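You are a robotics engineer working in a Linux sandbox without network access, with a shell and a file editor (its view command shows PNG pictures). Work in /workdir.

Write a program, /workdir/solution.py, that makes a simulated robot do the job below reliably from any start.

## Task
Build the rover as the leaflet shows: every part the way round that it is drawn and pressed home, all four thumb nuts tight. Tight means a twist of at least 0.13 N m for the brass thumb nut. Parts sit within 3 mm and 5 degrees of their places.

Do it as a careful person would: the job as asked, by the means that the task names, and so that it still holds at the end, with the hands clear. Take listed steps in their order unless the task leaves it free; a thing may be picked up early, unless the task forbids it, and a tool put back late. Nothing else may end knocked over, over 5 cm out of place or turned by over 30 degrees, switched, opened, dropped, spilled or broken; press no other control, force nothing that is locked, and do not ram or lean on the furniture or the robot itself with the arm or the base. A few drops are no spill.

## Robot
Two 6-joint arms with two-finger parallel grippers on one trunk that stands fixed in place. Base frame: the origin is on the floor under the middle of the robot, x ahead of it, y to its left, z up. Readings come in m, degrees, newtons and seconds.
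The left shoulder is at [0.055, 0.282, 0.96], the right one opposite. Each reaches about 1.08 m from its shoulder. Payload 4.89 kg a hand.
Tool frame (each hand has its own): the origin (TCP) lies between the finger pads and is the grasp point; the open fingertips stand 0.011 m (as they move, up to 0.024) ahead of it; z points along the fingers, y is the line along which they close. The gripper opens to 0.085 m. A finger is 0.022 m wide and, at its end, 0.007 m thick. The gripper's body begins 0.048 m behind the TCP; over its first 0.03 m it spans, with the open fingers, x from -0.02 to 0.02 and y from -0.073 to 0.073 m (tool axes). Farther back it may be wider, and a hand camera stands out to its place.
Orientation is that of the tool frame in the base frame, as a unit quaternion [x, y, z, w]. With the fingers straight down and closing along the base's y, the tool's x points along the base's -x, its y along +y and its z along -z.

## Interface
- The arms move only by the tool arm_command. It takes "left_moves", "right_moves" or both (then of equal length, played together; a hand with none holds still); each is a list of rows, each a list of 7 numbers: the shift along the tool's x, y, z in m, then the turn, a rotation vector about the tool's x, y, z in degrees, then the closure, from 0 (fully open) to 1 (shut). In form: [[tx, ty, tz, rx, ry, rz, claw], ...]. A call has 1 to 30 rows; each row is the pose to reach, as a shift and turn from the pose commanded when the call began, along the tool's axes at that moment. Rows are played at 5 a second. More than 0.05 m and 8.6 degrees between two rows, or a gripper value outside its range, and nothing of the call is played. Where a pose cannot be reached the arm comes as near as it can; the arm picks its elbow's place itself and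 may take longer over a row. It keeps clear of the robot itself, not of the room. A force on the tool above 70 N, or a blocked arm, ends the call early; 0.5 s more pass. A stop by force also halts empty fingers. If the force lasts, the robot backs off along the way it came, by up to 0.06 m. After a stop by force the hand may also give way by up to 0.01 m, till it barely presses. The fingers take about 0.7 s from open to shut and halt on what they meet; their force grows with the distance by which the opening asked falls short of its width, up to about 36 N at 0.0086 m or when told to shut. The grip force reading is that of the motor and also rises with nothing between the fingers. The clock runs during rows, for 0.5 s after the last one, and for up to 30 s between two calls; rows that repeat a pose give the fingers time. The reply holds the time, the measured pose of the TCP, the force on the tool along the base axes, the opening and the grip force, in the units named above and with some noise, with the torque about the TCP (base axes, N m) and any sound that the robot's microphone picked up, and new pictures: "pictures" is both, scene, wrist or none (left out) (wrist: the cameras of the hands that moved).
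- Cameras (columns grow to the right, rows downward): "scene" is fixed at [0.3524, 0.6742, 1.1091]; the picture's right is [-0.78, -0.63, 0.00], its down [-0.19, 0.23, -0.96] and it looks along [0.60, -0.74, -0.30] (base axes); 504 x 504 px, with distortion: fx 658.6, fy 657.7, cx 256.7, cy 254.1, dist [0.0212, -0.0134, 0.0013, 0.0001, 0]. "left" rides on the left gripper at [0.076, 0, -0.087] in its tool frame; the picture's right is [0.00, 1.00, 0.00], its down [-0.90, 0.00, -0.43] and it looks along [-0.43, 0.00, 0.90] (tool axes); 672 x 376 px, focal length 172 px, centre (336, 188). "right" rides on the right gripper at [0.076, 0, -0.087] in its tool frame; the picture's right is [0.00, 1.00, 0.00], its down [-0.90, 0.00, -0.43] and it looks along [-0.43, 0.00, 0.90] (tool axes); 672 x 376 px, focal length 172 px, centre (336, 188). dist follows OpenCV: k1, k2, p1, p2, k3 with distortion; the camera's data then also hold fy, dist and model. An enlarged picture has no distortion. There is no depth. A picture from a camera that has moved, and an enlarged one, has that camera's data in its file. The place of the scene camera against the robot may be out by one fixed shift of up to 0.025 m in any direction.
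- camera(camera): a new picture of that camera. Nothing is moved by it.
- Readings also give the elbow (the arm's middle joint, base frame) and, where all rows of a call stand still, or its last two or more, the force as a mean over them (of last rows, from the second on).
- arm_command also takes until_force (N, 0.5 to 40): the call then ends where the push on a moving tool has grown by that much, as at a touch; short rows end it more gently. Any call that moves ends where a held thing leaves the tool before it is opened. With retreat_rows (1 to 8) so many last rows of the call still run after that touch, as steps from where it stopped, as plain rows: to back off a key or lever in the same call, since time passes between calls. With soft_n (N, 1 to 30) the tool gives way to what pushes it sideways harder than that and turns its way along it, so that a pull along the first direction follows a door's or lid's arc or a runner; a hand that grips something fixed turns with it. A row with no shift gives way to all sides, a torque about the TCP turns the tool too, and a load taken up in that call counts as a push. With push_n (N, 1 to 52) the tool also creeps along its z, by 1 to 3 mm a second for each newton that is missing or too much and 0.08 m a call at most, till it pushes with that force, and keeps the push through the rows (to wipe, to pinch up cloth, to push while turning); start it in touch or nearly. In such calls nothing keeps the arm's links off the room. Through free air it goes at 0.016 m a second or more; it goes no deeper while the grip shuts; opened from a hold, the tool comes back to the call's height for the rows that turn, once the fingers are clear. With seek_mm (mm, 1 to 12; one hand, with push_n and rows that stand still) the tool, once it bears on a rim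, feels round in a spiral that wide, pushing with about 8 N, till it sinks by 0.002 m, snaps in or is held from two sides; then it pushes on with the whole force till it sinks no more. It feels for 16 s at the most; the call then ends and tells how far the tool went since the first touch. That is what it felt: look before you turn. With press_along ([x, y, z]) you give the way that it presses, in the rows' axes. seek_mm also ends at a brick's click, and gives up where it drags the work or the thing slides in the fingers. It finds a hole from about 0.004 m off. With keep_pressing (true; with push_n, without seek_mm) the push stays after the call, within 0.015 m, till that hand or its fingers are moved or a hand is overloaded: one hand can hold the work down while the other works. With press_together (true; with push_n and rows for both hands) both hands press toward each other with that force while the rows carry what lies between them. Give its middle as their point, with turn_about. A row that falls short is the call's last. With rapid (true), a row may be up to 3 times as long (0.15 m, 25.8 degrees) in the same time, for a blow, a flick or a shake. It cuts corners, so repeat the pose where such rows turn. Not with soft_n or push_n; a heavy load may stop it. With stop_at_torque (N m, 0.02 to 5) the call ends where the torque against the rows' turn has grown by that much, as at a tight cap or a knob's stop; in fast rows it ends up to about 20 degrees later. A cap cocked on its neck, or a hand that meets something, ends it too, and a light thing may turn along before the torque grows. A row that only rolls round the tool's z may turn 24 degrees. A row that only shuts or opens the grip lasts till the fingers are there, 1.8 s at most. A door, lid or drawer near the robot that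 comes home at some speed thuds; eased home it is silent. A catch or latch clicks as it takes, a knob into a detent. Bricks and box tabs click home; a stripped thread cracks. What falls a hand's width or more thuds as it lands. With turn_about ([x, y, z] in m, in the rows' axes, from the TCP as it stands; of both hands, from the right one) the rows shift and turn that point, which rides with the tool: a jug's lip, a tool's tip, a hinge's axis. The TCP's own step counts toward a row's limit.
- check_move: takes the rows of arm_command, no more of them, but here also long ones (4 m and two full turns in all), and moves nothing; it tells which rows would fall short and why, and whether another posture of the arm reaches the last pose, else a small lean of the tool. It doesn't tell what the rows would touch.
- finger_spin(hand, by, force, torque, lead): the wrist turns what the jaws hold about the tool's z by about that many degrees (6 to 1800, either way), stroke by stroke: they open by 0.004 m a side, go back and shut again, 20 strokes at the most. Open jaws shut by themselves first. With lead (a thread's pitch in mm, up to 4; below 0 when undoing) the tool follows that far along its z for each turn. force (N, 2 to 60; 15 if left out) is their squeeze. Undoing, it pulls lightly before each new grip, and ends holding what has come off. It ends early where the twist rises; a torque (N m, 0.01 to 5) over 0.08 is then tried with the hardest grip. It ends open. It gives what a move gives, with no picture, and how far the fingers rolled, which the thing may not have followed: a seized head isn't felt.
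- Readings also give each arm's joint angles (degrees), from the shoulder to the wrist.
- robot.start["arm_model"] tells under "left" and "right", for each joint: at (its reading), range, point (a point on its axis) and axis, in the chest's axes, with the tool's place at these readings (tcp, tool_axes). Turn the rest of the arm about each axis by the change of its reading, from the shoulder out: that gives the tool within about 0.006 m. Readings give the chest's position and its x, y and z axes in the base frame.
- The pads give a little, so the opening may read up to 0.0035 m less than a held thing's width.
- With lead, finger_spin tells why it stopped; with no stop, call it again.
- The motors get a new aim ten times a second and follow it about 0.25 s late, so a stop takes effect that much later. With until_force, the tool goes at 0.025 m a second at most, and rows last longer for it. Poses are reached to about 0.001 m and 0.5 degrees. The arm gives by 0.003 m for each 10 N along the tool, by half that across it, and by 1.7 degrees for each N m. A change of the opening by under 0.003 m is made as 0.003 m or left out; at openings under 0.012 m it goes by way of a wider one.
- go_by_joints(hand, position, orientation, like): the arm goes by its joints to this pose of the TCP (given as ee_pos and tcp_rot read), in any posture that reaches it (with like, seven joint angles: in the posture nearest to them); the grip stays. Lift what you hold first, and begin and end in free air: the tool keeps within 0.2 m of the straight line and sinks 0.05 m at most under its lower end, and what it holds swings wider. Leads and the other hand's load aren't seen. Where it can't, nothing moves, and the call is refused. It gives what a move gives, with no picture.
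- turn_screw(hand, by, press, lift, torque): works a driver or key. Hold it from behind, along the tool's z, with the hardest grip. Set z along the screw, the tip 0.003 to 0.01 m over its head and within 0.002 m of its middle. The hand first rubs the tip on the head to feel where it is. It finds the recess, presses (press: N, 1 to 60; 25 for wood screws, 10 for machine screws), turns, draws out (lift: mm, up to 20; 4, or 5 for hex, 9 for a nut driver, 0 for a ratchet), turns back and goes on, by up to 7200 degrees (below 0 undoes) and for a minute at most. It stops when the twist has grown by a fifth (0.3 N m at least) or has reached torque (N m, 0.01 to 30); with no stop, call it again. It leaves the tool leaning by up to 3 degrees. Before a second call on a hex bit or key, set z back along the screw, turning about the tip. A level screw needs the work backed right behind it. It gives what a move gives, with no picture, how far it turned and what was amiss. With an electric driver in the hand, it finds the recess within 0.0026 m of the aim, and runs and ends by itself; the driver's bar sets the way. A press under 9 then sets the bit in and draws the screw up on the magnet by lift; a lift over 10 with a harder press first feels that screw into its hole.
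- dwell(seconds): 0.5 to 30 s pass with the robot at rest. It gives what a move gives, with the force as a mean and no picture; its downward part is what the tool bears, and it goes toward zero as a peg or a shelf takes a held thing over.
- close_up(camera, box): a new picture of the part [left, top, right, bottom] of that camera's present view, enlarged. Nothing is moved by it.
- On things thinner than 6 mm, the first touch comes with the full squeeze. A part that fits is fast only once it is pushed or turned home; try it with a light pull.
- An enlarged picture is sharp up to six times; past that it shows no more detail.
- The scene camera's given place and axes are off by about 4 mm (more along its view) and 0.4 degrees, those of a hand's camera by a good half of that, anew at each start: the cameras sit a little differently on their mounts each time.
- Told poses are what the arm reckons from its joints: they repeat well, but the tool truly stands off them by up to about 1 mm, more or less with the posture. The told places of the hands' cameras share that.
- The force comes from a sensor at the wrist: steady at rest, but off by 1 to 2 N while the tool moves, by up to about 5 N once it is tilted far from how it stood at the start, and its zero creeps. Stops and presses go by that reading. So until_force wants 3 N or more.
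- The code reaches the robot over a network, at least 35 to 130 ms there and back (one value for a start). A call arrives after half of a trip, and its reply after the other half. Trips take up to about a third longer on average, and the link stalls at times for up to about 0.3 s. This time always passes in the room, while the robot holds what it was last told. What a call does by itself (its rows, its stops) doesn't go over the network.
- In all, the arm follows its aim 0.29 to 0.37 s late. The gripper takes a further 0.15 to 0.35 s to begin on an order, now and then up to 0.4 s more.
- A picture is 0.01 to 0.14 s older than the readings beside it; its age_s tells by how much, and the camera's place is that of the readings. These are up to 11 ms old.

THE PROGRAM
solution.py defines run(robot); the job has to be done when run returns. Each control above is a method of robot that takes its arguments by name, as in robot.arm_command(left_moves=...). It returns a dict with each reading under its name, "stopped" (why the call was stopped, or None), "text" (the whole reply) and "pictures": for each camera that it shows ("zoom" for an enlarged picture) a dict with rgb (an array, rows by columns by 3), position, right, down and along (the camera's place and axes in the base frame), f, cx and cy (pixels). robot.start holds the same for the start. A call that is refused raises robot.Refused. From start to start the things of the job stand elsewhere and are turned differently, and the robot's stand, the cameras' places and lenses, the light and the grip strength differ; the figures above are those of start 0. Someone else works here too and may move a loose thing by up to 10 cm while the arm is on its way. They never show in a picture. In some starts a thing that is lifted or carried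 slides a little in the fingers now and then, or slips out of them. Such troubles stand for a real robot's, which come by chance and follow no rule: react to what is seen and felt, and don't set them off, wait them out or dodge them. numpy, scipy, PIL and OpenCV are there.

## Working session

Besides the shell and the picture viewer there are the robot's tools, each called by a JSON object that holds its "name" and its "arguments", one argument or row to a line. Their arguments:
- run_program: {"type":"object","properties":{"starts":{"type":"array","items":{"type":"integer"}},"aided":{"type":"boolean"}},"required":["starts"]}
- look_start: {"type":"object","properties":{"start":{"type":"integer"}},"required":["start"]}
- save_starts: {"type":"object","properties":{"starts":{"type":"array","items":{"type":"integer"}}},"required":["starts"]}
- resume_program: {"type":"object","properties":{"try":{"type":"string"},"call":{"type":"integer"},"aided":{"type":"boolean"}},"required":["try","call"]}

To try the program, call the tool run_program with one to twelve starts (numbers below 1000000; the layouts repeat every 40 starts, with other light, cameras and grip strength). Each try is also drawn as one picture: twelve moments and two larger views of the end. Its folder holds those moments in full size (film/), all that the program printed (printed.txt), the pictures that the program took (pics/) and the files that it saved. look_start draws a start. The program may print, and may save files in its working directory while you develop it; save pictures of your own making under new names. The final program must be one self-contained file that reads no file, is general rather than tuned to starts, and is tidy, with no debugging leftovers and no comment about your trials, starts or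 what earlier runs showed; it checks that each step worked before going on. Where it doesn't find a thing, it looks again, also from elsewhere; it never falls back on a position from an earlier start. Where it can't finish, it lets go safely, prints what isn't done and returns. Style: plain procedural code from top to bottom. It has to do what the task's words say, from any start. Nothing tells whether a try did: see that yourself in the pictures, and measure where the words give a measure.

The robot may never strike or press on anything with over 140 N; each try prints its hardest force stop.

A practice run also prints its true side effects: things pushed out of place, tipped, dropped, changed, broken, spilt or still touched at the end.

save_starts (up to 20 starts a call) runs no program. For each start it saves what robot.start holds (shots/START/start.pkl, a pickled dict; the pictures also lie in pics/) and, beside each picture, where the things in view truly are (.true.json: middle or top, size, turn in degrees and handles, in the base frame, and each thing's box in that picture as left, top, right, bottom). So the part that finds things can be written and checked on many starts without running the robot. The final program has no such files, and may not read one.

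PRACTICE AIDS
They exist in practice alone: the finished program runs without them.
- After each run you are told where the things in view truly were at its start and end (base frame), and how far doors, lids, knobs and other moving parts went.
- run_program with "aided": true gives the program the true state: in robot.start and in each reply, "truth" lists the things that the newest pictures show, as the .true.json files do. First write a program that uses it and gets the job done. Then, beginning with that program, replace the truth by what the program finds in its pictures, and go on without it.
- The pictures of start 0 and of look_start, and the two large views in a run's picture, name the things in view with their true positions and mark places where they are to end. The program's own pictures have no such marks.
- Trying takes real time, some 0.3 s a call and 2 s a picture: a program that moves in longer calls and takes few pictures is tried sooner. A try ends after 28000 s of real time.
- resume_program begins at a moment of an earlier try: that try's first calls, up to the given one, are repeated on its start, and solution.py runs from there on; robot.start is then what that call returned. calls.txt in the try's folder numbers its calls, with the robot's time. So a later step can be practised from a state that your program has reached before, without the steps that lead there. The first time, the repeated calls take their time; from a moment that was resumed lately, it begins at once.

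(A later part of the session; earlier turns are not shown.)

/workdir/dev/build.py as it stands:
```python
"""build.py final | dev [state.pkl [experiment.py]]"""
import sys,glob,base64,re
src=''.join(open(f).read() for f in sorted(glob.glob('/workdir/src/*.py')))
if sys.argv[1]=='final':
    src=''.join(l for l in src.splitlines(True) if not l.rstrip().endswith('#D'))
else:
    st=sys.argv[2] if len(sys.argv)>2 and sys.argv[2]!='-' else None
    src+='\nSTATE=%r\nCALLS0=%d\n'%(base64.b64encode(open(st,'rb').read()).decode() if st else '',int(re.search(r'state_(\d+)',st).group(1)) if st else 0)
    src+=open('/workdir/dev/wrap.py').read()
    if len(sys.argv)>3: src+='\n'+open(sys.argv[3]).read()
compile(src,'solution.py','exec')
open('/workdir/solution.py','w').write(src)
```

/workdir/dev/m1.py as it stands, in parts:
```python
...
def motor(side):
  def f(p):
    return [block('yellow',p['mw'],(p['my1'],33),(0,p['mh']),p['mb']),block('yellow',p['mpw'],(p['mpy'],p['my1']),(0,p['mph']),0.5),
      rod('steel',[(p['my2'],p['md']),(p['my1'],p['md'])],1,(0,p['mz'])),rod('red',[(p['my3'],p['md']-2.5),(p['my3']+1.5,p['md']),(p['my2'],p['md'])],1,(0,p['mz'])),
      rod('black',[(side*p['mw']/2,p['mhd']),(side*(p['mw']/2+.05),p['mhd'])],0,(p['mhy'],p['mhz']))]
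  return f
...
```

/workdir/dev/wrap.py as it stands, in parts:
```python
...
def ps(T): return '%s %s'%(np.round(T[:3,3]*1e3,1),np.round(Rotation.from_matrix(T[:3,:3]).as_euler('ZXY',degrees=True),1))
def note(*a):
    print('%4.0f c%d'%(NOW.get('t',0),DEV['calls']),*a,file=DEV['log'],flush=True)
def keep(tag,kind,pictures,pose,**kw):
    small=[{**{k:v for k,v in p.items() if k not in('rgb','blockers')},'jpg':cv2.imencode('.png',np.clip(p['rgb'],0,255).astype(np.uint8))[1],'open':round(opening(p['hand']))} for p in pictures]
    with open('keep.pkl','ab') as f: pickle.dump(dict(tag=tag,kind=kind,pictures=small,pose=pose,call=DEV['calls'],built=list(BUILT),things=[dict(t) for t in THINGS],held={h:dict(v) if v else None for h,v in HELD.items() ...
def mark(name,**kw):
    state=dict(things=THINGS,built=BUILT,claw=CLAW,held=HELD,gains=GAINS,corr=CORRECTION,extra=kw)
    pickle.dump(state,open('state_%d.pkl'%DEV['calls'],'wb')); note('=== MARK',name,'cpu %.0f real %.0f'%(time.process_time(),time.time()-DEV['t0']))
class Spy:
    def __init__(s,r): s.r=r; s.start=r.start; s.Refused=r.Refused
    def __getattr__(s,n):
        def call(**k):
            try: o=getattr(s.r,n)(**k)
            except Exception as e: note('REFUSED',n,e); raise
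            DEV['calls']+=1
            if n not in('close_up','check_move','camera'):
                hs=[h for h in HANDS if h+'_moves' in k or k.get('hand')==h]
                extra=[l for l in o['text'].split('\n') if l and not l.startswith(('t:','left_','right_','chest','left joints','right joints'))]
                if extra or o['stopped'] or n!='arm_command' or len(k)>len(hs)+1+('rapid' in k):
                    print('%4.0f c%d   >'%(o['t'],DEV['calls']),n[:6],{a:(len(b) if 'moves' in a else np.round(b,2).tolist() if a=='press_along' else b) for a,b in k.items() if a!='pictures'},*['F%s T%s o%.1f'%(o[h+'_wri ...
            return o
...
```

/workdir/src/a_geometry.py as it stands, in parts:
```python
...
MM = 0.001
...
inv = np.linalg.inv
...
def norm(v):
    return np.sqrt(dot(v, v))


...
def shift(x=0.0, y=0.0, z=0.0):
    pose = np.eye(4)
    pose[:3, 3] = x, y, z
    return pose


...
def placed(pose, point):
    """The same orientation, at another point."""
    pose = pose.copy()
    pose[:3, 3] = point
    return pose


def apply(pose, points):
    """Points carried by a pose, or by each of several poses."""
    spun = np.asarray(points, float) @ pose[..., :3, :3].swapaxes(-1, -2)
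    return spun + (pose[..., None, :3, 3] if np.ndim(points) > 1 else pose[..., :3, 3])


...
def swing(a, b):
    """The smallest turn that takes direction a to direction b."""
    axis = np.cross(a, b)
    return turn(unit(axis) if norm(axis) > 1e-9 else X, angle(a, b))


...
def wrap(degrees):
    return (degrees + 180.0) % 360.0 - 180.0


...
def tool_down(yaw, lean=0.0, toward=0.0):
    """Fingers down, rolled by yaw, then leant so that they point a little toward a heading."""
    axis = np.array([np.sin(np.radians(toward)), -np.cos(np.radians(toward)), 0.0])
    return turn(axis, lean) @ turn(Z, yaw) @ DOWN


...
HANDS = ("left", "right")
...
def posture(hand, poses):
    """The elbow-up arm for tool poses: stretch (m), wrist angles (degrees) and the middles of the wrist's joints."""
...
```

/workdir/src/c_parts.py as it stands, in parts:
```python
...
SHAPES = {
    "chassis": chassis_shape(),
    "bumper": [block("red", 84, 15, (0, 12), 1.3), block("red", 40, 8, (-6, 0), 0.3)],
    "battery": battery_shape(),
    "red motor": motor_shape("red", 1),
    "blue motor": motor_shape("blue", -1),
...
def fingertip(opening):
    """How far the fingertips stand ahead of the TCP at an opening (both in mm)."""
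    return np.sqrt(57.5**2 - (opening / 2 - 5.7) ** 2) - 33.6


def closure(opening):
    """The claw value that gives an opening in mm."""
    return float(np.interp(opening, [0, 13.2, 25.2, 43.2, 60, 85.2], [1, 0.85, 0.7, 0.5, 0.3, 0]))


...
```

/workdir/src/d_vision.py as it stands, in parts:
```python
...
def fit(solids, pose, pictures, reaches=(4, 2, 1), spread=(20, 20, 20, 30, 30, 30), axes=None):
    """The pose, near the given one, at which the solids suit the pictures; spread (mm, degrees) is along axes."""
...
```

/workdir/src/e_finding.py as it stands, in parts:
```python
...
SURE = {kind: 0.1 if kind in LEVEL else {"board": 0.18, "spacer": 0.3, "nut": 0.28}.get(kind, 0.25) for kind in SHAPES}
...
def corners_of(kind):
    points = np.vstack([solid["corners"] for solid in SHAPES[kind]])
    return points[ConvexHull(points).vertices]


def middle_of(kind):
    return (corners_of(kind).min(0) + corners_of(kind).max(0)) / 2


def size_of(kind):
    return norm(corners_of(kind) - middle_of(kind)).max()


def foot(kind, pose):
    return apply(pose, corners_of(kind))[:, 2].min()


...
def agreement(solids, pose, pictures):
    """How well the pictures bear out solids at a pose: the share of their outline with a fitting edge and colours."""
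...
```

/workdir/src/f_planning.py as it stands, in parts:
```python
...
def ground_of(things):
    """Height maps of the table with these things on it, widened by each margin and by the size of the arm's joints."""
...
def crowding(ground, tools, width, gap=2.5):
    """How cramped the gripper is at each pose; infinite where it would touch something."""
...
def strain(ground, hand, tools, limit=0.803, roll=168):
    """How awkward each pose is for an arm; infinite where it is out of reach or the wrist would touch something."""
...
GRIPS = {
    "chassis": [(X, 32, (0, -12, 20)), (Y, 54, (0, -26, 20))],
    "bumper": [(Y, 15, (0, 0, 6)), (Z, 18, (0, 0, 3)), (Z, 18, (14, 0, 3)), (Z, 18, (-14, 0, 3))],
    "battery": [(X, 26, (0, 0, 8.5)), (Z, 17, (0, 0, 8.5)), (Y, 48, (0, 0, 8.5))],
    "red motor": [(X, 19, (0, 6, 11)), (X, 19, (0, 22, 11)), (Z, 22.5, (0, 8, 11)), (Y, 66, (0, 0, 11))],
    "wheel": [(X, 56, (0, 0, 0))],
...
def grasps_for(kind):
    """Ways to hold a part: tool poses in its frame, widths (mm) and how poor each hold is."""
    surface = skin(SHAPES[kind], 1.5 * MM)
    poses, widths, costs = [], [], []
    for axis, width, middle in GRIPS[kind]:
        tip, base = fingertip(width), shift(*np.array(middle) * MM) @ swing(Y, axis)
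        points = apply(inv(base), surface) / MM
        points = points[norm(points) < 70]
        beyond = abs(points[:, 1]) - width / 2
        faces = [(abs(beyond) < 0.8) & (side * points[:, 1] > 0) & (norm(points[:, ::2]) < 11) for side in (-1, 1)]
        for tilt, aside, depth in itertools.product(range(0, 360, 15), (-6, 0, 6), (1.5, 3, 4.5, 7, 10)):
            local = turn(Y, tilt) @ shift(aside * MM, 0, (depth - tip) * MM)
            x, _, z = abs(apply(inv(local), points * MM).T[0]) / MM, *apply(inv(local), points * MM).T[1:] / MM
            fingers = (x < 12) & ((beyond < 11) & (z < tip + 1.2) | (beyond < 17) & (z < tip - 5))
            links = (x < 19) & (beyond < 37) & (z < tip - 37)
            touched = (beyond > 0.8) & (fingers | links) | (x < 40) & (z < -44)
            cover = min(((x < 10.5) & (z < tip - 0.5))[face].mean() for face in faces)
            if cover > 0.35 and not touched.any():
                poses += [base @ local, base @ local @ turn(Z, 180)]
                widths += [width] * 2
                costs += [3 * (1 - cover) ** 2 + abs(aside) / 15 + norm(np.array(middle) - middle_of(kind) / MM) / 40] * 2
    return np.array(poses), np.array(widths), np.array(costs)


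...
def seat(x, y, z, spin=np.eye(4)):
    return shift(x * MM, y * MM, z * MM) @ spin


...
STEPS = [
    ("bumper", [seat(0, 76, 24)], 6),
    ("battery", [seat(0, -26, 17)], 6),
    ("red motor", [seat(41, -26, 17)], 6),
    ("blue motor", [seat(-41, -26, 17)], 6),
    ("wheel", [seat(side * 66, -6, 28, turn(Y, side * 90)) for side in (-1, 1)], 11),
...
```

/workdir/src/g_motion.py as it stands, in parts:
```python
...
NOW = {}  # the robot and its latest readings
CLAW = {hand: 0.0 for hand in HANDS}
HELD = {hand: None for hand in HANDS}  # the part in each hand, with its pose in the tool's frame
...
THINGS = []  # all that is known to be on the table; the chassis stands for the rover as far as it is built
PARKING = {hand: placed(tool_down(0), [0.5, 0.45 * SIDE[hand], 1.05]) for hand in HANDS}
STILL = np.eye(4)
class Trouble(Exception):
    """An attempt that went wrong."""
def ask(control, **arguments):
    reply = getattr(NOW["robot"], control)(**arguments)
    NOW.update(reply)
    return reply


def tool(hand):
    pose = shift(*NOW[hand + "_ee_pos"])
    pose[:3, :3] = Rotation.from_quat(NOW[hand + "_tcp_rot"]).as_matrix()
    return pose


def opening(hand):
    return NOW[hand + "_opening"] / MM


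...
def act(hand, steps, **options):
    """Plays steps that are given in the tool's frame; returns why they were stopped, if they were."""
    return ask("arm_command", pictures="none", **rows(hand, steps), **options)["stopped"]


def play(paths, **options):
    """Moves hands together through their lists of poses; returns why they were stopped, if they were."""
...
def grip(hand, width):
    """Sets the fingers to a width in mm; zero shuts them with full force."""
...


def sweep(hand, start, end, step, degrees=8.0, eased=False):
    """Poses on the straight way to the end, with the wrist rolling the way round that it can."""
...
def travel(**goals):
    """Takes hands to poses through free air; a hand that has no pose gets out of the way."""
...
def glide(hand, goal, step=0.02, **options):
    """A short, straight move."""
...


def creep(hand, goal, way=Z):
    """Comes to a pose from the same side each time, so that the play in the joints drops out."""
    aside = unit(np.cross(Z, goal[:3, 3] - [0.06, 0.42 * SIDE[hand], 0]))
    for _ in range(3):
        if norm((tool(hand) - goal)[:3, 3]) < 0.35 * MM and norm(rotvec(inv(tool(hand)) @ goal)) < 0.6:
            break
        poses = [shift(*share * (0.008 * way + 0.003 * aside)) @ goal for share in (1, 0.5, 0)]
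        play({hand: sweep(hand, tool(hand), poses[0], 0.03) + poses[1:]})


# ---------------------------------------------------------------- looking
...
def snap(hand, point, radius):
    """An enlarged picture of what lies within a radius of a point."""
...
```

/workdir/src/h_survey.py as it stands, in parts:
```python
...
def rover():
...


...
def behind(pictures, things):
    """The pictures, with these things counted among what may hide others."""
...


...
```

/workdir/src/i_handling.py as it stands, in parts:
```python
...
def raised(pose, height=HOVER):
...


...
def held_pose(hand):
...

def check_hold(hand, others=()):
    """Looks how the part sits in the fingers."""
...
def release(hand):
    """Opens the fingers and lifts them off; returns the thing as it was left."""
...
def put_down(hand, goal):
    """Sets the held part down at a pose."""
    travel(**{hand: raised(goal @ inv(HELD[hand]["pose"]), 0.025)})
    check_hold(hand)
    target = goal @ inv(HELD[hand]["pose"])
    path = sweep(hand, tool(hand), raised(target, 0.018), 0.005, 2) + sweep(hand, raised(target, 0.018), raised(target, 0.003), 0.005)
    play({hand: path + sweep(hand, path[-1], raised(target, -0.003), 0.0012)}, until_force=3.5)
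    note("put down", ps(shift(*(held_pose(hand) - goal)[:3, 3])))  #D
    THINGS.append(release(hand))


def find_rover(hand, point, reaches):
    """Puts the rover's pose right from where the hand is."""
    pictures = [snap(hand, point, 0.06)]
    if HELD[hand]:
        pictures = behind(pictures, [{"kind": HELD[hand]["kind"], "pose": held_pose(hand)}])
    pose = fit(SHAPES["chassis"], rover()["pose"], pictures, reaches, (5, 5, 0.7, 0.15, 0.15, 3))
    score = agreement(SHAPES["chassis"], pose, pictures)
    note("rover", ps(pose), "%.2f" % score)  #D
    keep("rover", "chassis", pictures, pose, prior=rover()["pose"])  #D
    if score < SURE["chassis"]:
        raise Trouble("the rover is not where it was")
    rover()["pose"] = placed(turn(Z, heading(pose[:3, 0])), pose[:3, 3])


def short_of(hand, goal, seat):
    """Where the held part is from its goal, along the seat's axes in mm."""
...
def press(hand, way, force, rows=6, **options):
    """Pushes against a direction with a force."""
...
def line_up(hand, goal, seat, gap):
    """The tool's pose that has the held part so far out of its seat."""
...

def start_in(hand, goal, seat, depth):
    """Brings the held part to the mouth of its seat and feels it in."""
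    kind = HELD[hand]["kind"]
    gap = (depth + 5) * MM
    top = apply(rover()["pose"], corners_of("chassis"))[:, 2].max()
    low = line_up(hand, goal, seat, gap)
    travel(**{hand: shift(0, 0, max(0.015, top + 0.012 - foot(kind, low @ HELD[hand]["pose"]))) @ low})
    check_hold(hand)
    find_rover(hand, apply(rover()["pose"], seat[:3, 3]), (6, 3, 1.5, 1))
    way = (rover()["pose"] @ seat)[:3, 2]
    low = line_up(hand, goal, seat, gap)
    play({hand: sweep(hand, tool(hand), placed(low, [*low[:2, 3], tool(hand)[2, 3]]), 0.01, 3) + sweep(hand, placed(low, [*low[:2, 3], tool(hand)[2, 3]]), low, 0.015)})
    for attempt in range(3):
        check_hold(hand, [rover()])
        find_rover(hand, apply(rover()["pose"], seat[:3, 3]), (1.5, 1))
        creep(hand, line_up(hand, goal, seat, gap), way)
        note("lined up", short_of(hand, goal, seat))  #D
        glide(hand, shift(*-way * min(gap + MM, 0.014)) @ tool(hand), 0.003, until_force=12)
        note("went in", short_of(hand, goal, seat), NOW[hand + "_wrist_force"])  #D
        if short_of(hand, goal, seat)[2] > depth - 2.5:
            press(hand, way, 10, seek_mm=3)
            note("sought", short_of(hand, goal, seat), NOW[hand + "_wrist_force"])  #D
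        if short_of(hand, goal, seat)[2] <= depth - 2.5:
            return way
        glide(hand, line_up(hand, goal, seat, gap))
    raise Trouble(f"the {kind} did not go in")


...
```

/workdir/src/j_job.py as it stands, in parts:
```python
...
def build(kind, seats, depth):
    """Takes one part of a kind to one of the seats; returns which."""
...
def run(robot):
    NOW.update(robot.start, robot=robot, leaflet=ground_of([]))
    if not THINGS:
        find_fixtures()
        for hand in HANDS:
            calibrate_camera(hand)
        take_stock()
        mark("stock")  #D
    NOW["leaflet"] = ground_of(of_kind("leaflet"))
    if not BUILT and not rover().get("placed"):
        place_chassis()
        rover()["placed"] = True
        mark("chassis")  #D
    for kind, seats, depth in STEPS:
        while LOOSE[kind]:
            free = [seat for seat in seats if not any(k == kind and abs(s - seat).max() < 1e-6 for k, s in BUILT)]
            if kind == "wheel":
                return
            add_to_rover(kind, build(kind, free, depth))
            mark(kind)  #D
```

```bash
cd /workdir; paste <(cut -d' ' -f1,2,4 runs/015_start34/calls.txt) <(cut -d' ' -f1,2,4 runs/020_start34/calls.txt) | sed -n '41,125p' | awk '{printf "%s:%s/%s ", $1,$2,$5}'; ls runs/020_start34/film
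```

```text
41:31.5/31.5 42:31.6/31.6 43:34.4/34.4 44:34.5/34.5 45:37.1/37.1 46:37.2/37.2 47:43.5/43.5 48:43.6/43.6 49:45.0/45.0 50:46.4/46.4 51:47.8/47.8 52:49.7/49.7 53:51.3/51.3 54:52.6/52.6 55:55.6/55.6 56:55.7/55.7 57:58.9/58.9 58:60.9/60.9 59:62.5/62.5 60:65.1/65.1 61:65.2/65.2 62:67.8/67.8 63:67.9/67.9 64:97.0/97.0 65:97.1/97.1 66:98.6/98.6 67:99.9/99.9 68:101.3/101.3 69:103.2/103.2 70:104.6/104.6 71:105.9/105.9 72:109.3/109.3 73:109.4/109.4 74:113.0/113.0 75:114.7/114.7 76:116.3/116.3 77:118.8/118.8 78:118.9/118.9 79:121.5/121.5 80:121.6/121.6 81:127.6/127.6 82:127.7/127.7 83:130.1/130.1 84:131.7/131.7 85:133.0/133.0 86:136.4/136.4 87:136.5/136.5 88:136.7/136.7 89:138.4/138.4 90:138.5/138.5 91:138.7/138.7 92:140.5/140.5 93:142.5/142.5 94:145.1/145.1 95:146.7/146.7 96:146.8/146.8 97:147.0/147.0 98:149.5/149.5 99:149.6/149.6 100:152.2/152.2 101:152.3/152.3 102:157.3/157.3 103:157.4/157.4 104:159.9/159.9 105:161.9/161.9 106:163.2/163.2 107:166.0/166.0 108:166.1/166.1 109:166.3/166.2 110:168.0/168.0 111:168.1/168.1 112:168.3/168.2 113:169.8/169.7 114:171.1/171.1 115:172.5/172.4 116:174.2/174.2 117:176.2/176.2 118:178.6/183.0 119:180.2/184.6 120:180.3/184.7 121:180.5/184.9 122:183.0/187.2 123:183.1/187.3 124:185.6/189.9 125:185.7/190.0 00_56s.png
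01_68s.png
02_97s.png
03_109s.png
04_128s.png
05_136s.png
06_157s.png
07_166s.png
08_187s.png
09_209s.png
10_221s.png
11_233s.png
```

View /workdir/runs/020_start34/film.png

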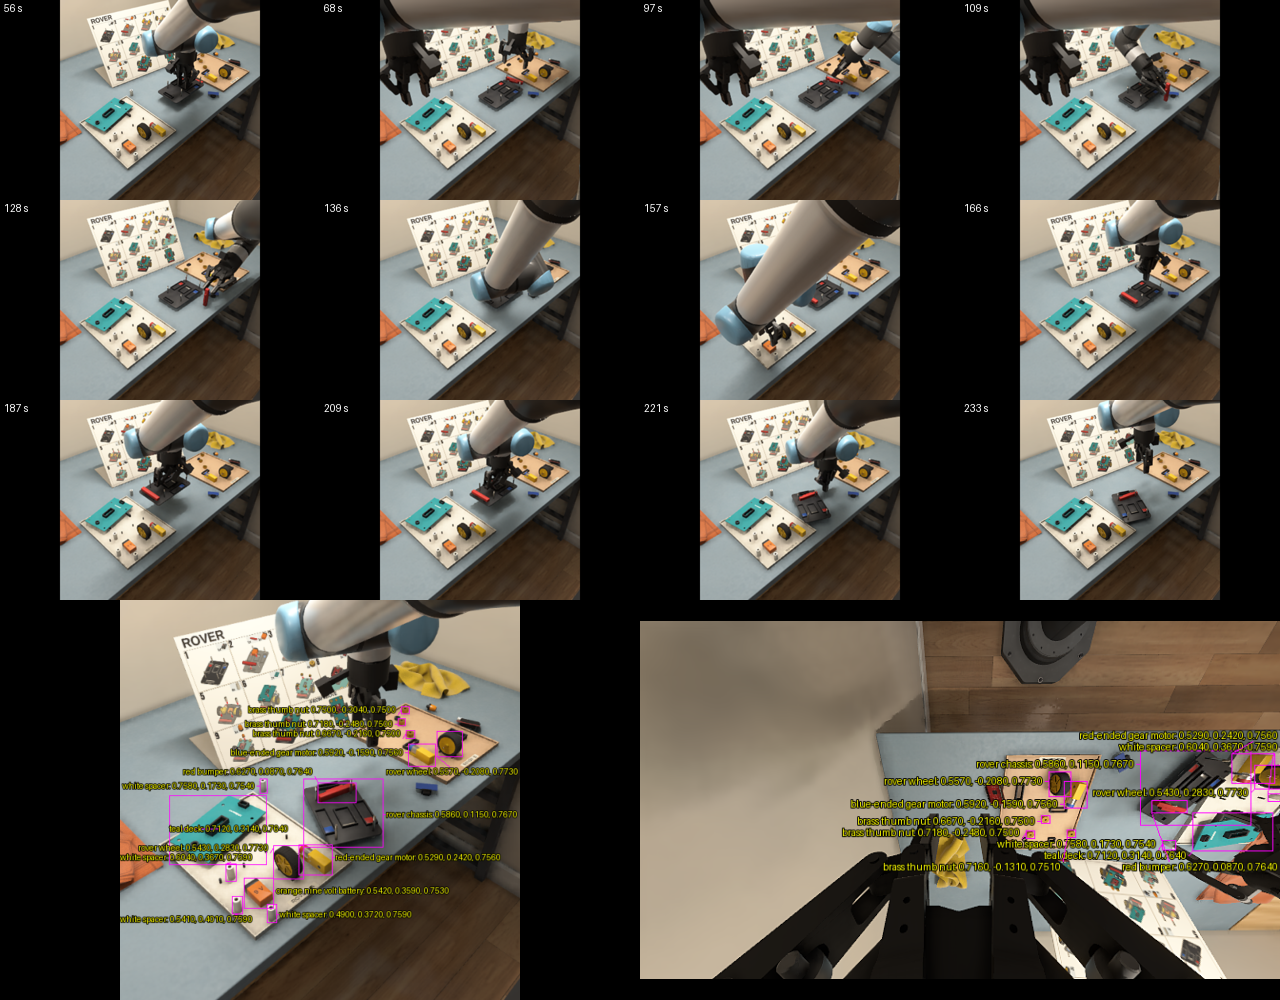

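```bash
cd /workdir
python - <<'E'
p='/workdir/dev/wrap.py'; s=open(p).read()
s=s.replace("def mark(name,**kw):\n","""def mark(name,**kw):
    if RESYNC:
        for h in HANDS:
            if norm((tool(h)-PARKING[h])[:3,3])>0.03: ask('go_by_joints',hand=h,position=list(NOW[h+'_ee_pos']),orientation=list(NOW[h+'_tcp_rot']),like=list(NOW[h+'_joint angles']))
""").replace("if extra or o['stopped'] or n!='arm_command' or","if n=='go_by_joints': return o\n                if extra or o['stopped'] or n!='arm_command' or")
open(p,'w').write(s)
p='/workdir/dev/build.py'; s=open(p).read()
s=s.replace("    src+=open('/workdir/dev/wrap.py').read()","    src+='RESYNC=%r\\n'%(sys.argv[1]=='sync')+open('/workdir/dev/wrap.py').read()")
open(p,'w').write(s)

p='/workdir/src/f_planning.py'; s=open(p).read()
s=s.replace('''    ("bumper", [seat(0, 76, 24)], 6),
    ("battery", [seat(0, -26, 17)], 6),
''','''    ("battery", [seat(0, -26, 17)], 6),
    ("bumper", [seat(0, 76, 24)], 6),
''')
s=s.replace("    for axis, width, middle in GRIPS[kind]:\n","    for axis, width, middle in GRIPS[kind]:\n        second_best = 2.0 * (kind not in (\"chassis\", \"bumper\") and width != GRIPS[kind][0][1])\n")
s=s.replace("costs += [3 * (1 - cover) ** 2 +","costs += [second_best + 3 * (1 - cover) ** 2 +")
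open(p,'w').write(s)

p='/workdir/src/g_motion.py'; s=open(p).read()
s=s.replace('''        play({hand: sweep(hand, tool(hand), poses[0], 0.03) + poses[1:]})
''','''        play({hand: sweep(hand, tool(hand), poses[0], 0.03) + poses[1:]})
        note("   creep", ps(placed(tool(hand) @ inv(goal), (tool(hand) - goal)[:3, 3])))  #D
''')
open(p,'w').write(s)

p='/workdir/src/i_handling.py'; s=open(p).read()
s=s.replace('''    play({hand: path + sweep(hand, path[-1], raised(target, -0.003), 0.0012)}, until_force=3.5)
''','''    play({hand: path + sweep(hand, path[-1], raised(target, -0.0015), 0.0015)}, until_force=8)
''')
i=s.index('def start_in(')
s=s[:i]+'''def bring_to(hand, goal, seat, gap):
    """Carries the held part to a gap before its seat, looking at the rover before it comes near."""
    top = apply(rover()["pose"], corners_of("chassis"))[:, 2].max()
    low = line_up(hand, goal, seat, gap)
    travel(**{hand: shift(0, 0, max(0.015, top + 0.012 - foot(HELD[hand]["kind"], low @ HELD[hand]["pose"]))) @ low})
    check_hold(hand)
    find_rover(hand, apply(rover()["pose"], seat[:3, 3]), (6, 3, 1.5, 1))
    low = line_up(hand, goal, seat, gap)
    over = placed(low, [*low[:2, 3], tool(hand)[2, 3]])
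    play({hand: sweep(hand, tool(hand), over, 0.01, 3) + sweep(hand, over, low, 0.015)})


def aim(hand, goal, seat, gap):
    """Lines the held part up with its seat, by a look at both."""
    check_hold(hand, [rover()])
    find_rover(hand, apply(rover()["pose"], seat[:3, 3]), (1.5, 1))
    creep(hand, line_up(hand, goal, seat, gap), (rover()["pose"] @ seat)[:3, 2])
    note("lined up", short_of(hand, goal, seat))  #D


def slide_in(hand, goal, seat, depth):
    """Feels the held part into its seat, as far as it goes lightly."""
    kind, gap = HELD[hand]["kind"], (depth + 5) * MM
    bring_to(hand, goal, seat, gap)
    for _ in range(3):
        aim(hand, goal, seat, gap)
        way = (rover()["pose"] @ seat)[:3, 2]
        glide(hand, shift(*-way * min(gap + 0.5 * MM, 0.016)) @ tool(hand), 0.003, until_force=12)
        if kind == "wheel":
            find_rover(hand, apply(rover()["pose"], seat[:3, 3]), (10, 6, 3, 1.5, 1))
        note("went in", short_of(hand, goal, seat), NOW[hand + "_wrist_force"])  #D
        if short_of(hand, goal, seat)[2] > depth - 2.5 and kind != "wheel":
            press(hand, way, 10, seek_mm=3)
            note("sought", short_of(hand, goal, seat), NOW[hand + "_wrist_force"])  #D
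        left = short_of(hand, goal, seat)[2]
        if left <= depth - 2.5:
            if left > 5 and kind != "wheel":
                glide(hand, shift(*-way * (left + 0.5) * MM) @ tool(hand), 0.005, until_force=12)
            return way
        glide(hand, line_up(hand, goal, seat, gap))
    raise Trouble(f"the {kind} did not go in")


def easiest(poses, width):
    """The hand and the pose, among these, that are the least awkward."""
    poses, ground = np.array(poses), ground_of(THINGS)
    room = crowding(ground, shift(0, 0, 0.004) @ poses, width, 0)
    costs = [strain(ground, hand, poses) + np.minimum(room, 20) + norm((tool(hand) - poses[0])[:3, 3]) * 3 for hand in HANDS]
    rolls = [abs(posture(hand, poses)["roll"] - posture(hand, tool(hand))["roll"]) / 200 for hand in HANDS]
    hand, index = np.unravel_index(np.argmin(np.add(costs, rolls)), (2, len(poses)))
    note("easiest", HANDS[hand], room[index], costs[hand][index])  #D
    return HANDS[hand], poses[index]


def fingertips_at(points):
    """Tool poses in the rover's frame that put the fingertips on one point or two (mm), and their opening."""
    first, last = np.array(points[0], float), np.array(points[-1], float)
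    width = max(0, round(norm(first - last) - 7))
    poses = [swing(Y, first - last) @ tool_down(yaw) for yaw in (0, 180)] if width else [tool_down(yaw) for yaw in range(0, 360, 30)]
    return [shift(*(first + last) / 2 * MM) @ pose @ shift(0, 0, -fingertip(width) * MM) for pose in poses], width


def push_home(points):
    """Presses on the rover with the fingertips; a second point keeps it from tipping."""
    poses, width = fingertips_at(points)
    hand, pose = easiest(rover()["pose"] @ np.array(poses), width)
    CLAW[hand] = closure(width)
    travel(**{hand: shift(0, 0, 0.025) @ pose})
    glide(hand, shift(0, 0, 0.003) @ pose, 0.008)
    for force in (10, 20, 30, 40):  #D
        press(hand, Z, force)  #D
        note("push", force, ps(placed(tool(hand) @ inv(pose), (tool(hand) - pose)[:3, 3])))  #D
    press(hand, Z, 50)
    note("pushed", ps(placed(tool(hand) @ inv(pose), (tool(hand) - pose)[:3, 3])))  #D
    glide(hand, shift(0, 0, 0.06) @ tool(hand))
    return hand


def pinch_home(seat):
    """Squeezes a wheel onto its motor, with one finger on the hub and one behind the motor."""
    side = np.sign(seat[0, 3])
    poses = [shift(side * 0.056, -0.006, (24.5 + fingertip(45)) * MM) @ tool_down(yaw) for yaw in (-90, 90)]
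    hand, pose = easiest(rover()["pose"] @ np.array(poses), 56)
    CLAW[hand] = closure(57)
    travel(**{hand: shift(0, 0, 0.045) @ pose})
    find_rover(hand, apply(rover()["pose"], seat[:3, 3]), (3, 1.5, 1))
    glide(hand, pose, 0.005, until_force=8)
    note("pinch at", ps(placed(tool(hand) @ inv(pose), (tool(hand) - pose)[:3, 3])))  #D
    grip(hand, 0)
    note("pinched", opening(hand), NOW[hand + "_gripper_force"])  #D
    act(hand, [STILL] * 5)  #D
    note("pinched", opening(hand), NOW[hand + "_gripper_force"])  #D
    grip(hand, 55)
    glide(hand, shift(0, 0, 0.05) @ tool(hand), 0.012)
    return hand


def screw_on(hand, goal, seat):
    """Sets the held nut on its post and turns it down tight."""
    gap = 0.010
    bring_to(hand, goal, seat, gap)
    aim(hand, goal, seat, gap)
    glide(hand, shift(0, 0, -0.008) @ tool(hand), 0.002, until_force=8)
    note("nut on", short_of(hand, goal, seat), NOW[hand + "_wrist_force"], ps(HELD[hand]["pose"]))  #D
    mark("nut on", hand=hand, goal=goal, seat=seat)  #D
    raise Trouble("stop")


def check_seated(hand, kind, seat):
    """How far (mm) a part stands out of its seat, by a look."""
    point = apply(rover()["pose"] @ seat, middle_of(kind))
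    find_rover(hand, point, (3, 1.5, 1), [{"kind": kind, "pose": rover()["pose"] @ seat}])
    pictures = behind([snap(hand, point, size_of(kind))], [rover()])
    home = rover()["pose"] @ seat
    pose = fit(SHAPES[kind], home, pictures, (3, 1.5, 1), (0.2, 0.2, 3, 2, 2, 0.5), home)
    note("seated", ps(inv(home) @ pose), "%.2f" % agreement(SHAPES[kind], pose, pictures))  #D
    keep("seated", kind, pictures, pose, prior=home)  #D


# Where fingertips press a part home (mm, in the rover's frame).
PUSH_POINTS = {
    "battery": [(0, -26, 34)],
    "bumper": [(0, 73, 36), (0, -19, 34)],
    "red motor": [(38, -18, 39.5)],
    "blue motor": [(-38, -18, 39.5)],
    "board": [(0, -8, 61.5)],
    "sensor": [(0, 58, 80), (0, -34, 70.6)],
    "lamp": [(0, -72, 75.6)],
}


def fit_part(hand, goal, seat, depth):
    """Puts the held part into its seat and presses it home."""
    kind = HELD[hand]["kind"]
    if kind == "nut":
        screw_on(hand, goal, seat)
    else:
        way = slide_in(hand, goal, seat, depth)
        if kind in PUSH_POINTS and len(PUSH_POINTS[kind]) == 1:
            press(hand, way, 35)
        snapped = "snap" in NOW["text"]
        note("pressed", short_of(hand, goal, seat), NOW[hand + "_wrist_force"])  #D
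        release(hand)
        check_seated(hand, kind, seat)  #D
        if kind == "wheel":
            hand = pinch_home(seat)
        elif kind in PUSH_POINTS and not snapped:
            hand = push_home(PUSH_POINTS[kind])
    check_seated(hand, kind, seat)
'''
s=s.replace('''def find_rover(hand, point, reaches):
    """Puts the rover's pose right from where the hand is."""
    pictures = [snap(hand, point, 0.06)]
    if HELD[hand]:
        pictures = behind(pictures, [{"kind": HELD[hand]["kind"], "pose": held_pose(hand)}])
''','''def find_rover(hand, point, reaches, others=()):
    """Puts the rover's pose right from where the hand is."""
    pictures = behind([snap(hand, point, 0.06)], [{"kind": HELD[hand]["kind"], "pose": held_pose(hand)}] if HELD[hand] else others)
''')
s=s.replace('''    if score < SURE["chassis"]:
        raise Trouble("the rover is not where it was")''','''    if score < 0.05:
        raise Trouble("the rover is not where it was")''')
open(p,'w').write(s)
p='/workdir/src/j_job.py'; s=open(p).read()
s=s.replace('''            if kind == "wheel":
                return
''','')
open(p,'w').write(s)
E
python dev/build.py sync
```

```text
(no output)
```

{"name": "run_program", "arguments": {
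  "starts": [34,1]
}}

```text
start 34: the program ran to its end; ended at 280 s after 184 calls; force stops 0; side effects: none; picture: runs/021_start34/film.png
truly, at the start (base frame, m): rover chassis middle [0.649, 0.04, 0.767], turned -95.0 degrees; orange nine volt battery middle [0.543, 0.36, 0.753], turned -89.0 degrees; white spacer middle [0.758, 0.173, 0.754], turned -2.0 degrees; white spacer middle [0.541, 0.401, 0.759], turned 148.0 degrees; white spacer middle [0.604, 0.367, 0.759], turned -52.0 degrees; white spacer middle [0.49, 0.372, 0.759], turned 84.0 degrees; teal deck middle [0.712, 0.314, 0.764], turned 12.0 degrees; red-ended gear motor middle [0.529, 0.242, 0.756], turned -89.0 degrees; rover wheel middle [0.543, 0.283, 0.773], turned -91.0 degrees; blue-ended gear motor middle [0.592, -0.159, 0.756], turned -98.0 degrees; rover wheel middle [0.557, -0.208, 0.773], turned -92.0 degrees; red bumper middle [0.633, -0.09, 0.747], turned 15.0 degrees; brass thumb nut middle [0.716, -0.131, 0.751], turned -70.0 degrees; brass thumb nut middle [0.667, -0.216, 0.75], turned -62.0 degrees; brass thumb nut middle [0.718, -0.248, 0.75], turned 65.0 degrees; brass thumb nut middle [0.75, -0.304, 0.75], turned 171.0 degrees
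truly, at the end (base frame, m): rover chassis middle [0.609, 0.028, 0.767], turned -180.0 degrees; orange nine volt battery middle [0.609, 0.002, 0.765], turned 180.0 degrees; white spacer middle [0.758, 0.173, 0.754], turned -2.0 degrees; white spacer middle [0.541, 0.401, 0.759], turned 148.0 degrees; white spacer middle [0.604, 0.367, 0.759], turned -52.0 degrees; white spacer middle [0.49, 0.372, 0.759], turned 84.0 degrees; teal deck middle [0.712, 0.314, 0.764], turned 12.0 degrees; red-ended gear motor middle [0.65, 0.002, 0.768], turned -180.0 degrees; rover wheel middle [0.543, 0.283, 0.773], turned -87.0 degrees; blue-ended gear motor middle [0.583, 0.006, 0.772], turned -166.0 degrees; rover wheel middle [0.557, -0.208, 0.773], turned -93.0 degrees; red bumper middle [0.609, 0.104, 0.767], turned 0.0 degrees; brass thumb nut middle [0.716, -0.131, 0.751], turned -70.0 degrees; brass thumb nut middle [0.667, -0.216, 0.75], turned -62.0 degrees; brass thumb nut middle [0.718, -0.248, 0.75], turned 65.0 degrees; brass thumb nut middle [0.75, -0.304, 0.75], turned 171.0 degrees
["kind"], low @ HELD[hand]["pose"]))) @ low})
    ~~~~~~^^^^^^^^^^^^^^^^^^^^^^^^^^^^^^^^^^^^^^^^^^^^^^^^^^^^^^^^^^^^^^^^^^^^^^^^^^^^^^^^^^^^^^^^^^^^^^^^^^^^^^^^^^^
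  File "solution.py", line 1180, in travel
    raise Trouble("the arm did not get there")
<run_path>.Trouble: the arm did not get there

start 1: the program ran to its end; ended at 164 s after 106 calls; force stops 0; side effects: none; picture: runs/021_start1/film.png
truly, at the start (base frame, m): rover chassis middle [0.805, 0.08, 0.767], turned -90.0 degrees; orange nine volt battery middle [0.695, 0.376, 0.753], turned -128.0 degrees; white spacer middle [0.867, 0.433, 0.759], turned 177.0 degrees; white spacer middle [0.746, 0.278, 0.759], turned -155.0 degrees; white spacer middle [0.832, 0.456, 0.754], turned -135.0 degrees; white spacer middle [0.782, 0.345, 0.759], turned -20.0 degrees; teal deck middle [0.863, 0.246, 0.759], turned 175.0 degrees; red-ended gear motor middle [0.682, 0.262, 0.756], turned -118.0 degrees; rover wheel middle [0.707, 0.318, 0.773], turned -92.0 degrees; blue-ended gear motor middle [0.673, 0.05, 0.751], turned 147.0 degrees; rover wheel middle [0.707, -0.158, 0.773], turned -89.0 degrees; red bumper middle [0.697, -0.091, 0.752], turned -5.0 degrees; brass thumb nut middle [0.831, -0.145, 0.75], turned -166.0 degrees; brass thumb nut middle [0.858, -0.042, 0.745], turned -169.0 degrees; brass thumb nut middle [0.742, -0.301, 0.745], turned -33.0 degrees; brass thumb nut middle [0.609, -0.263, 0.745], turned 103.0 degrees
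truly, at the end (base frame, m): rover chassis middle [0.787, 0.051, 0.767], turned 135.0 degrees; orange nine volt battery middle [0.768, 0.032, 0.765], turned 135.0 degrees; white spacer middle [0.867, 0.433, 0.759], turned 177.0 degrees; white spacer middle [0.746, 0.278, 0.759], turned -155.0 degrees; white spacer middle [0.832, 0.456, 0.754], turned -135.0 degrees; white spacer middle [0.782, 0.345, 0.759], turned -20.0 degrees; teal deck middle [0.863, 0.246, 0.759], turned 175.0 degrees; red-ended gear motor middle [0.682, 0.262, 0.756], turned -118.0 degrees; rover wheel middle [0.707, 0.318, 0.773], turned -90.0 degrees; blue-ended gear motor middle [0.673, 0.05, 0.751], turned 147.0 degrees; rover wheel middle [0.707, -0.158, 0.773], turned -89.0 degrees; red bumper middle [0.694, -0.093, 0.752], turned 3.0 degrees; brass thumb nut middle [0.831, -0.145, 0.75], turned -166.0 degrees; brass thumb nut middle [0.858, -0.042, 0.745], turned -169.0 degrees; brass thumb nut middle [0.742, -0.301, 0.745], turned -33.0 degrees; brass thumb nut middle [0.609, -0.263, 0.745], turned 103.0 degrees
py", line 1459, in put_down
    travel(**{hand: raised(goal @ inv(HELD[hand]["pose"]), 0.025)})
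    ~~~~~~^^^^^^^^^^^^^^^^^^^^^^^^^^^^^^^^^^^^^^^^^^^^^^^^^^^^^^^^^
  File "solution.py", line 1180, in travel
    raise Trouble("the arm did not get there")
<run_path>.Trouble: the arm did not get there
```

```bash
cd /workdir; grep -v '^ *\(File\|~\|\^\|else\|travel\|raise\)' runs/021_start34/log.txt | cut -c1-330 | sed -n '14,200p'
```

```text
  90 c59   > arm_co {'left_moves': 10, 'until_force': 8} F[0.3, -0.9, 1.7] T[-0.08, 0.1, -0.01] o32.0 
  90 c59 put down [-0.2 -0.  -0.2] [-0.  0.  0.]
  94 c62 === MARK chassis cpu 41 real 152
 100 c66 examine battery [543.3 359.7 747.7] [90.3 -1.  -0.6] -> [542.1 359.9 744.7] [90.4  0.4 -0.2] [0.65]
 100 c66 plan left 4.9 0 tilts [0, 0] [-0.   0.  30.4] [-90.   0. 180.]
 104 c68 pick battery left width 26 31.0 last look [ 0.3  0.3 -0. ] [-0.  0.  0.] 0.76
 105 c69    creep [-0.1  0.6  0.2] [-0.1  0.1  0.2]
 106 c70    creep [-0.  -0.6  0.4] [-0.1  0.1  0.2]
 108 c71    creep [ 0.3  0.5 -0.4] [-0.1 -0.2 -0.2]
 110 c72   > arm_co {'left_moves': 6, 'until_force': 6} F[0.9, -1.2, 1.3] T[0.17, 0.1, -0.01] o31.2 
 111 c73 gripped [-0.3 -0.2 -0. ] [ 0.3  0.1 -0.2] 26.0
 113 c75 === MARK held cpu 41 real 170
 116 c77 hold battery [ 0.9  0.1 -0.6] [0.2 0.  0.4] 0.76
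 116 c78 rover [608.3  28.6 740. ] [-0.4 -0.1 -0. ] 0.65
 118 c80 hold battery [ 0.4 -0.4 -0.3] [0.  0.2 0.8] 0.75
 118 c81 rover [608.3  28.6 740.1] [-0.4 -0.   0. ] 0.65
 120 c82    creep [0.2 0.1 0.1] [-0.2 -0.1 -0.1]
 120 c82 lined up [ 0.22  0.03 11.05]
 121 c83   > arm_co {'left_moves': 4, 'until_force': 12} F[0.5, -1.1, 2.6] T[0.21, 0.1, 0.0] o26.0 
 121 c83 went in [0.02 0.31 1.05] [0.5, -1.1, 2.6]
 123 c84   > arm_co {'left_moves': 6, 'push_n': 35, 'press_along': [0.02, -0.01, 1.0]} F[-5.5, 1.9, 35.2] T[0.38, 0.38, 0.02] o26.0 
 123 c84 pressed [ 0.36  0.15 -0.05] [-5.5, 1.9, 35.2]
 127 c87 rover [608.2  28.6 740. ] [-0.4  0.   0. ] 0.64
 127 c88 seated [0.4 0.1 0.4] [-0.   1.9  0.4] 0.76
 127 c88 easiest left 0.9166667 1.051978159106557
 133 c91   > arm_co {'left_moves': 6, 'push_n': 10, 'press_along': [0.0, 0.0, 1.0]} F[-1.9, -0.1, 9.6] T[0.25, 0.08, 0.0] o0.0 
 133 c91 push 10 [ 0.6 -0.3  0.1] [ 0.1 -0.  -0.2]
 135 c92   > arm_co {'left_moves': 6, 'push_n': 20, 'press_along': [-0.0, -0.0, 1.0]} F[-4.3, 0.9, 18.7] T[0.33, 0.13, 0.01] o0.0 
 135 c92 push 20 [ 0.7 -0.3  0.1] [ 0.1 -0.  -0.2]
 137 c93   > arm_co {'left_moves': 6, 'push_n': 30, 'press_along': [-0.0, -0.0, 1.0]} F[-6.6, 2.8, 29.1] T[0.35, 0.24, -0.01] o0.0 
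 137 c93 push 30 [ 0.7 -0.4 -0. ] [ 0.1 -0.  -0.2]
 139 c94   > arm_co {'left_moves': 6, 'push_n': 40, 'press_along': [-0.0, -0.0, 1.0]} F[-7.5, 2.5, 41.5] T[0.36, 0.27, 0.04] o0.0 
 139 c94 push 40 [ 0.7 -0.4 -0. ] [ 0.1 -0.1 -0.4]
 141 c95   > arm_co {'left_moves': 6, 'push_n': 50, 'press_along': [0.0, -0.01, 1.0]} F[-9.4, 3.8, 49.9] T[0.41, 0.31, 0.03] o0.0 
 141 c95 pushed [ 0.8 -0.4 -0.1] [ 0.1 -0.2 -0.5]
 142 c97 rover [608.4  28.2 740. ] [-0.4 -0.   0. ] 0.63
 142 c98 seated [0.1 0.2 0.3] [-0.1  0.1 -0. ] 0.73
 144 c99 === MARK battery cpu 43 real 209
 150 c103 examine bumper [633.6 -87.1 750.5] [-158.9   87.4  173.9] -> [633.8 -87.5 747.1] [-159.4   87.5  174.6] [0.64 0.64]
 150 c103 plan right 18.1 None tilts [30, 60] [ 11.2 -19.3   3. ] [ 30. -90.   0.]
 170 c105 pick bumper right width 18 23.0 last look [ 0.4  0.1 -0.2] [-0.  0.  0.] 0.71
 171 c106    creep [0.5 0.2 0.7] [ 0.   0.  -0.2]
 173 c107    creep [-0.3 -0.2 -0.1] [ 0.1 -0.3  0.1]
 175 c108   > arm_co {'right_moves': 6, 'until_force': 6} F[0.1, -0.8, 2.7] T[0.04, 0.09, 0.1] o22.8 
 176 c109 gripped [0.1 0.1 0.6] [0.  0.1 0.1] 18.4
 181 c112 hold bumper [-0.8 -0.4 -0.1] [ 0.   0.1 -0.7] 0.70
 184 c113   > arm_co {'right_moves': 10, 'until_force': 8} F[-2.3, 0.1, -1.4] T[0.07, -0.09, 0.0] o18.4 
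 184 c113 put down [ 0.7 -0.3 -1.6] [-0.  0.  0.]
 188 c116 === MARK staged cpu 60 real 277
 193 c120 examine bumper [499.3  11.1 780.4] [ 90.    0.  -89.9] -> [499.3  11.8 781.2] [ 87.   -0.1 -90.3] [0.66]
 193 c120 plan left 6.4 1 tilts [60, 30] [ 1.7  0.  21. ] [-180.    0.  150.]
 198 c122 pick bumper left width 15 29 last look [ 0.3 -0.3 -0.4] [-0.  0.  0.] 0.63
 201 c123   > arm_co {'left_moves': 8, 'until_force': 6} F[-2.0, -5.0, -0.3] T[0.39, -0.21, -0.19] o28.8 
 202 c124 gripped [ 0.1 -0.   0.1] [ 0.2 -0.  -0.1] 15.2
 205 c126 === MARK held cpu 62 real 302
 208 c128 hold bumper [0.6 0.2 0.4] [0.3 0.  0.1] 0.79
 208 c129 rover [607.9  28.2 739.6] [-0.4  0.   0.1] 0.58
 210 c131 hold bumper [-0.   0.   0.1] [ 0.1 -0.1 -0.3] 0.76
 210 c132 rover [607.6  28.1 739.6] [-0.4  0.   0. ] 0.31
 210 c132 lined up [ 0.23 -0.07 10.92]
 212 c133   > arm_co {'left_moves': 4, 'until_force': 12} F[0.6, -0.4, 3.2] T[0.27, -0.11, 0.19] o15.2 
 212 c133 went in [0.52 0.67 2.42] [0.6, -0.4, 3.2]
 212 c133 pressed [0.52 0.67 2.42] [0.6, -0.4, 3.2]
 215 c136 rover [607.6  28.6 739.4] [0.  0.1 0.1] 0.60
 215 c137 seated [0.  0.  0.9] [-0.3  0.2  0.3] 0.78
 215 c137 easiest left 1.0495491 1.2579516178695813
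 221 c140   > arm_co {'left_moves': 6, 'push_n': 10, 'press_along': [0.0, -0.02, 1.0]} F[-1.5, -0.5, 10.1] T[0.42, 0.09, 0.04] o85.6 
 221 c140 push 10 [ 0.6 -0.4  1.2] [-0.   0.4 -0.1]
 223 c141   > arm_co {'left_moves': 6, 'push_n': 20, 'press_along': [0.0, -0.03, 1.0]} F[-4.3, 0.7, 20.8] T[0.61, 0.21, 0.1] o85.6 
 223 c141 push 20 [ 0.8 -0.5  0.9] [ 0.1  0.6 -0.2]
 225 c142   > arm_co {'left_moves': 6, 'push_n': 30, 'press_along': [0.0, -0.03, 1.0]} F[-6.5, 1.3, 29.5] T[0.64, 0.26, 0.09] o85.6 
 225 c142 push 30 [ 0.9 -0.7  0.8] [ 0.1  0.6 -0.2]
 227 c143   > arm_co {'left_moves': 6, 'push_n': 40, 'press_along': [0.0, -0.03, 1.0]} F[-7.5, 1.4, 40.0] T[0.53, 0.29, 0.07] o86.0 heard: snap
 227 c143 push 40 [ 0.9 -1.2  0.5] [ 0.1  0.2 -0.3]
 229 c144   > arm_co {'left_moves': 6, 'push_n': 50, 'press_along': [0.01, -0.03, 1.0]} F[-10.3, 2.7, 51.2] T[0.64, 0.38, 0.05] o86.0 
 229 c144 pushed [ 1.  -1.3  0.4] [-0.1  0.2 -0.5]
 231 c146 rover [608.4  28.6 739.8] [-0.  -0.1 -0. ] 0.54
 231 c147 seated [ 0.   0.4 -0.1] [0.1 3.2 0.5] 0.75
 232 c148 === MARK bumper cpu 63 real 350
 237 c152 examine red motor [528.8 230.4 754.9] [90.4  0.8 77.3] -> [528.5 242.  744.7] [90.5 -0.2  0.1] [0.4  0.71]
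 237 c152 plan left 4.6 0 tilts [15, 15] [-0.  27.8 32.5] [-90.   0. 165.]
 241 c154 pick red motor left width 19.0 33.0 last look [ 0.2  0.  -0.2] [-0.  0.  0.] 0.76
 243 c155   > arm_co {'left_moves': 8, 'until_force': 6} F[0.4, -1.1, -0.1] T[0.13, 0.05, 0.05] o32.8 
 245 c156 gripped [ 0.3  0.2 -0.1] [-0.1 -0.3 -0.1] 18.8
 247 c158 === MARK held cpu 64 real 368
 250 c160 hold red motor [-0.2 -0.2 -0.1] [ 0.2 -0.1 -0.7] 0.74
 250 c161 rover [608.6  29.  740.2] [-0.   0.   0.1] 0.30
 252 c163 hold red motor [ 0.5  0.5 -0. ] [ 0.1 -0.2  0.1] 0.74
 252 c164 rover [609.   29.  739.8] [-0.  -0.   0.1] 0.56
 252 c164 lined up [ 0.05 -0.02 11.19]
 254 c165   > arm_co {'left_moves': 4, 'until_force': 12} F[0.3, 0.1, 3.1] T[-0.06, 0.06, -0.02] o18.8 
 254 c165 went in [0.15 0.19 0.96] [0.3, 0.1, 3.1]
 256 c166   > arm_co {'left_moves': 6, 'push_n': 35, 'press_along': [0.25, -0.0, 0.97]} F[-5.1, 1.2, 34.0] T[-0.18, 0.43, -0.02] o18.8 heard: snap
 256 c166 pressed [ 0.75  0.01 -0.38] [-5.1, 1.2, 34.0]
 260 c169 rover [608.9  29.2 739.9] [ 0.  -0.   0.1] 0.57
 260 c170 seated [0.1 0.  0.3] [-0.  -0.3  0.2] 0.78
 260 c171 rover [608.9  29.2 739.9] [ 0.  -0.   0.1] 0.58
 260 c172 seated [0.1 0.  0.2] [-0.  -0.4  0.1] 0.78
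 261 c173 === MARK red motor cpu 65 real 398
 267 c177 examine blue motor [ 593.6 -158.5  746.8] [82.   0.   0.5] -> [ 593.5 -159.3  744.9] [82.4 -0.5 -0. ] [0.65]
 267 c177 plan left 4.1 0 tilts [15, 15] [ 0.   0.2 32.5] [ -90.    0. -165.]
 271 c179 pick blue motor left width 19.0 33.0 last look [-1.6  0.7  0.3] [-0.  0.  0.] 0.71
 274 c180   > arm_co {'left_moves': 8, 'until_force': 6} F[0.8, -0.9, 0.8] T[0.13, 0.06, -0.03] o32.4 
 275 c181 gripped [ 0.7 -0.1  0.2] [ 0.1  0.2 -0. ] 18.8
 278 c183 === MARK held cpu 66 real 419
 280 c184   > arm_co {'left_moves': 10, 'rapid': True} F[-0.5, -2.2, 0.3] T[0.28, -0.09, -0.02] o0.0 stopped in row 10 (left hand): the held thing left the tool; the commanded pose is now the measured one
 280 c184 Traceback (most recent call last):
    add_to_rover(kind, build(kind, free, depth))
    fit_part(move["hand"], inv(rover()["pose"]) @ move["to"], seats[index], depth)
    way = slide_in(hand, goal, seat, depth)
    bring_to(hand, goal, seat, gap)
<run_path>.Trouble: the arm did not get there

 280 c184 END cpu 66 real 424
```

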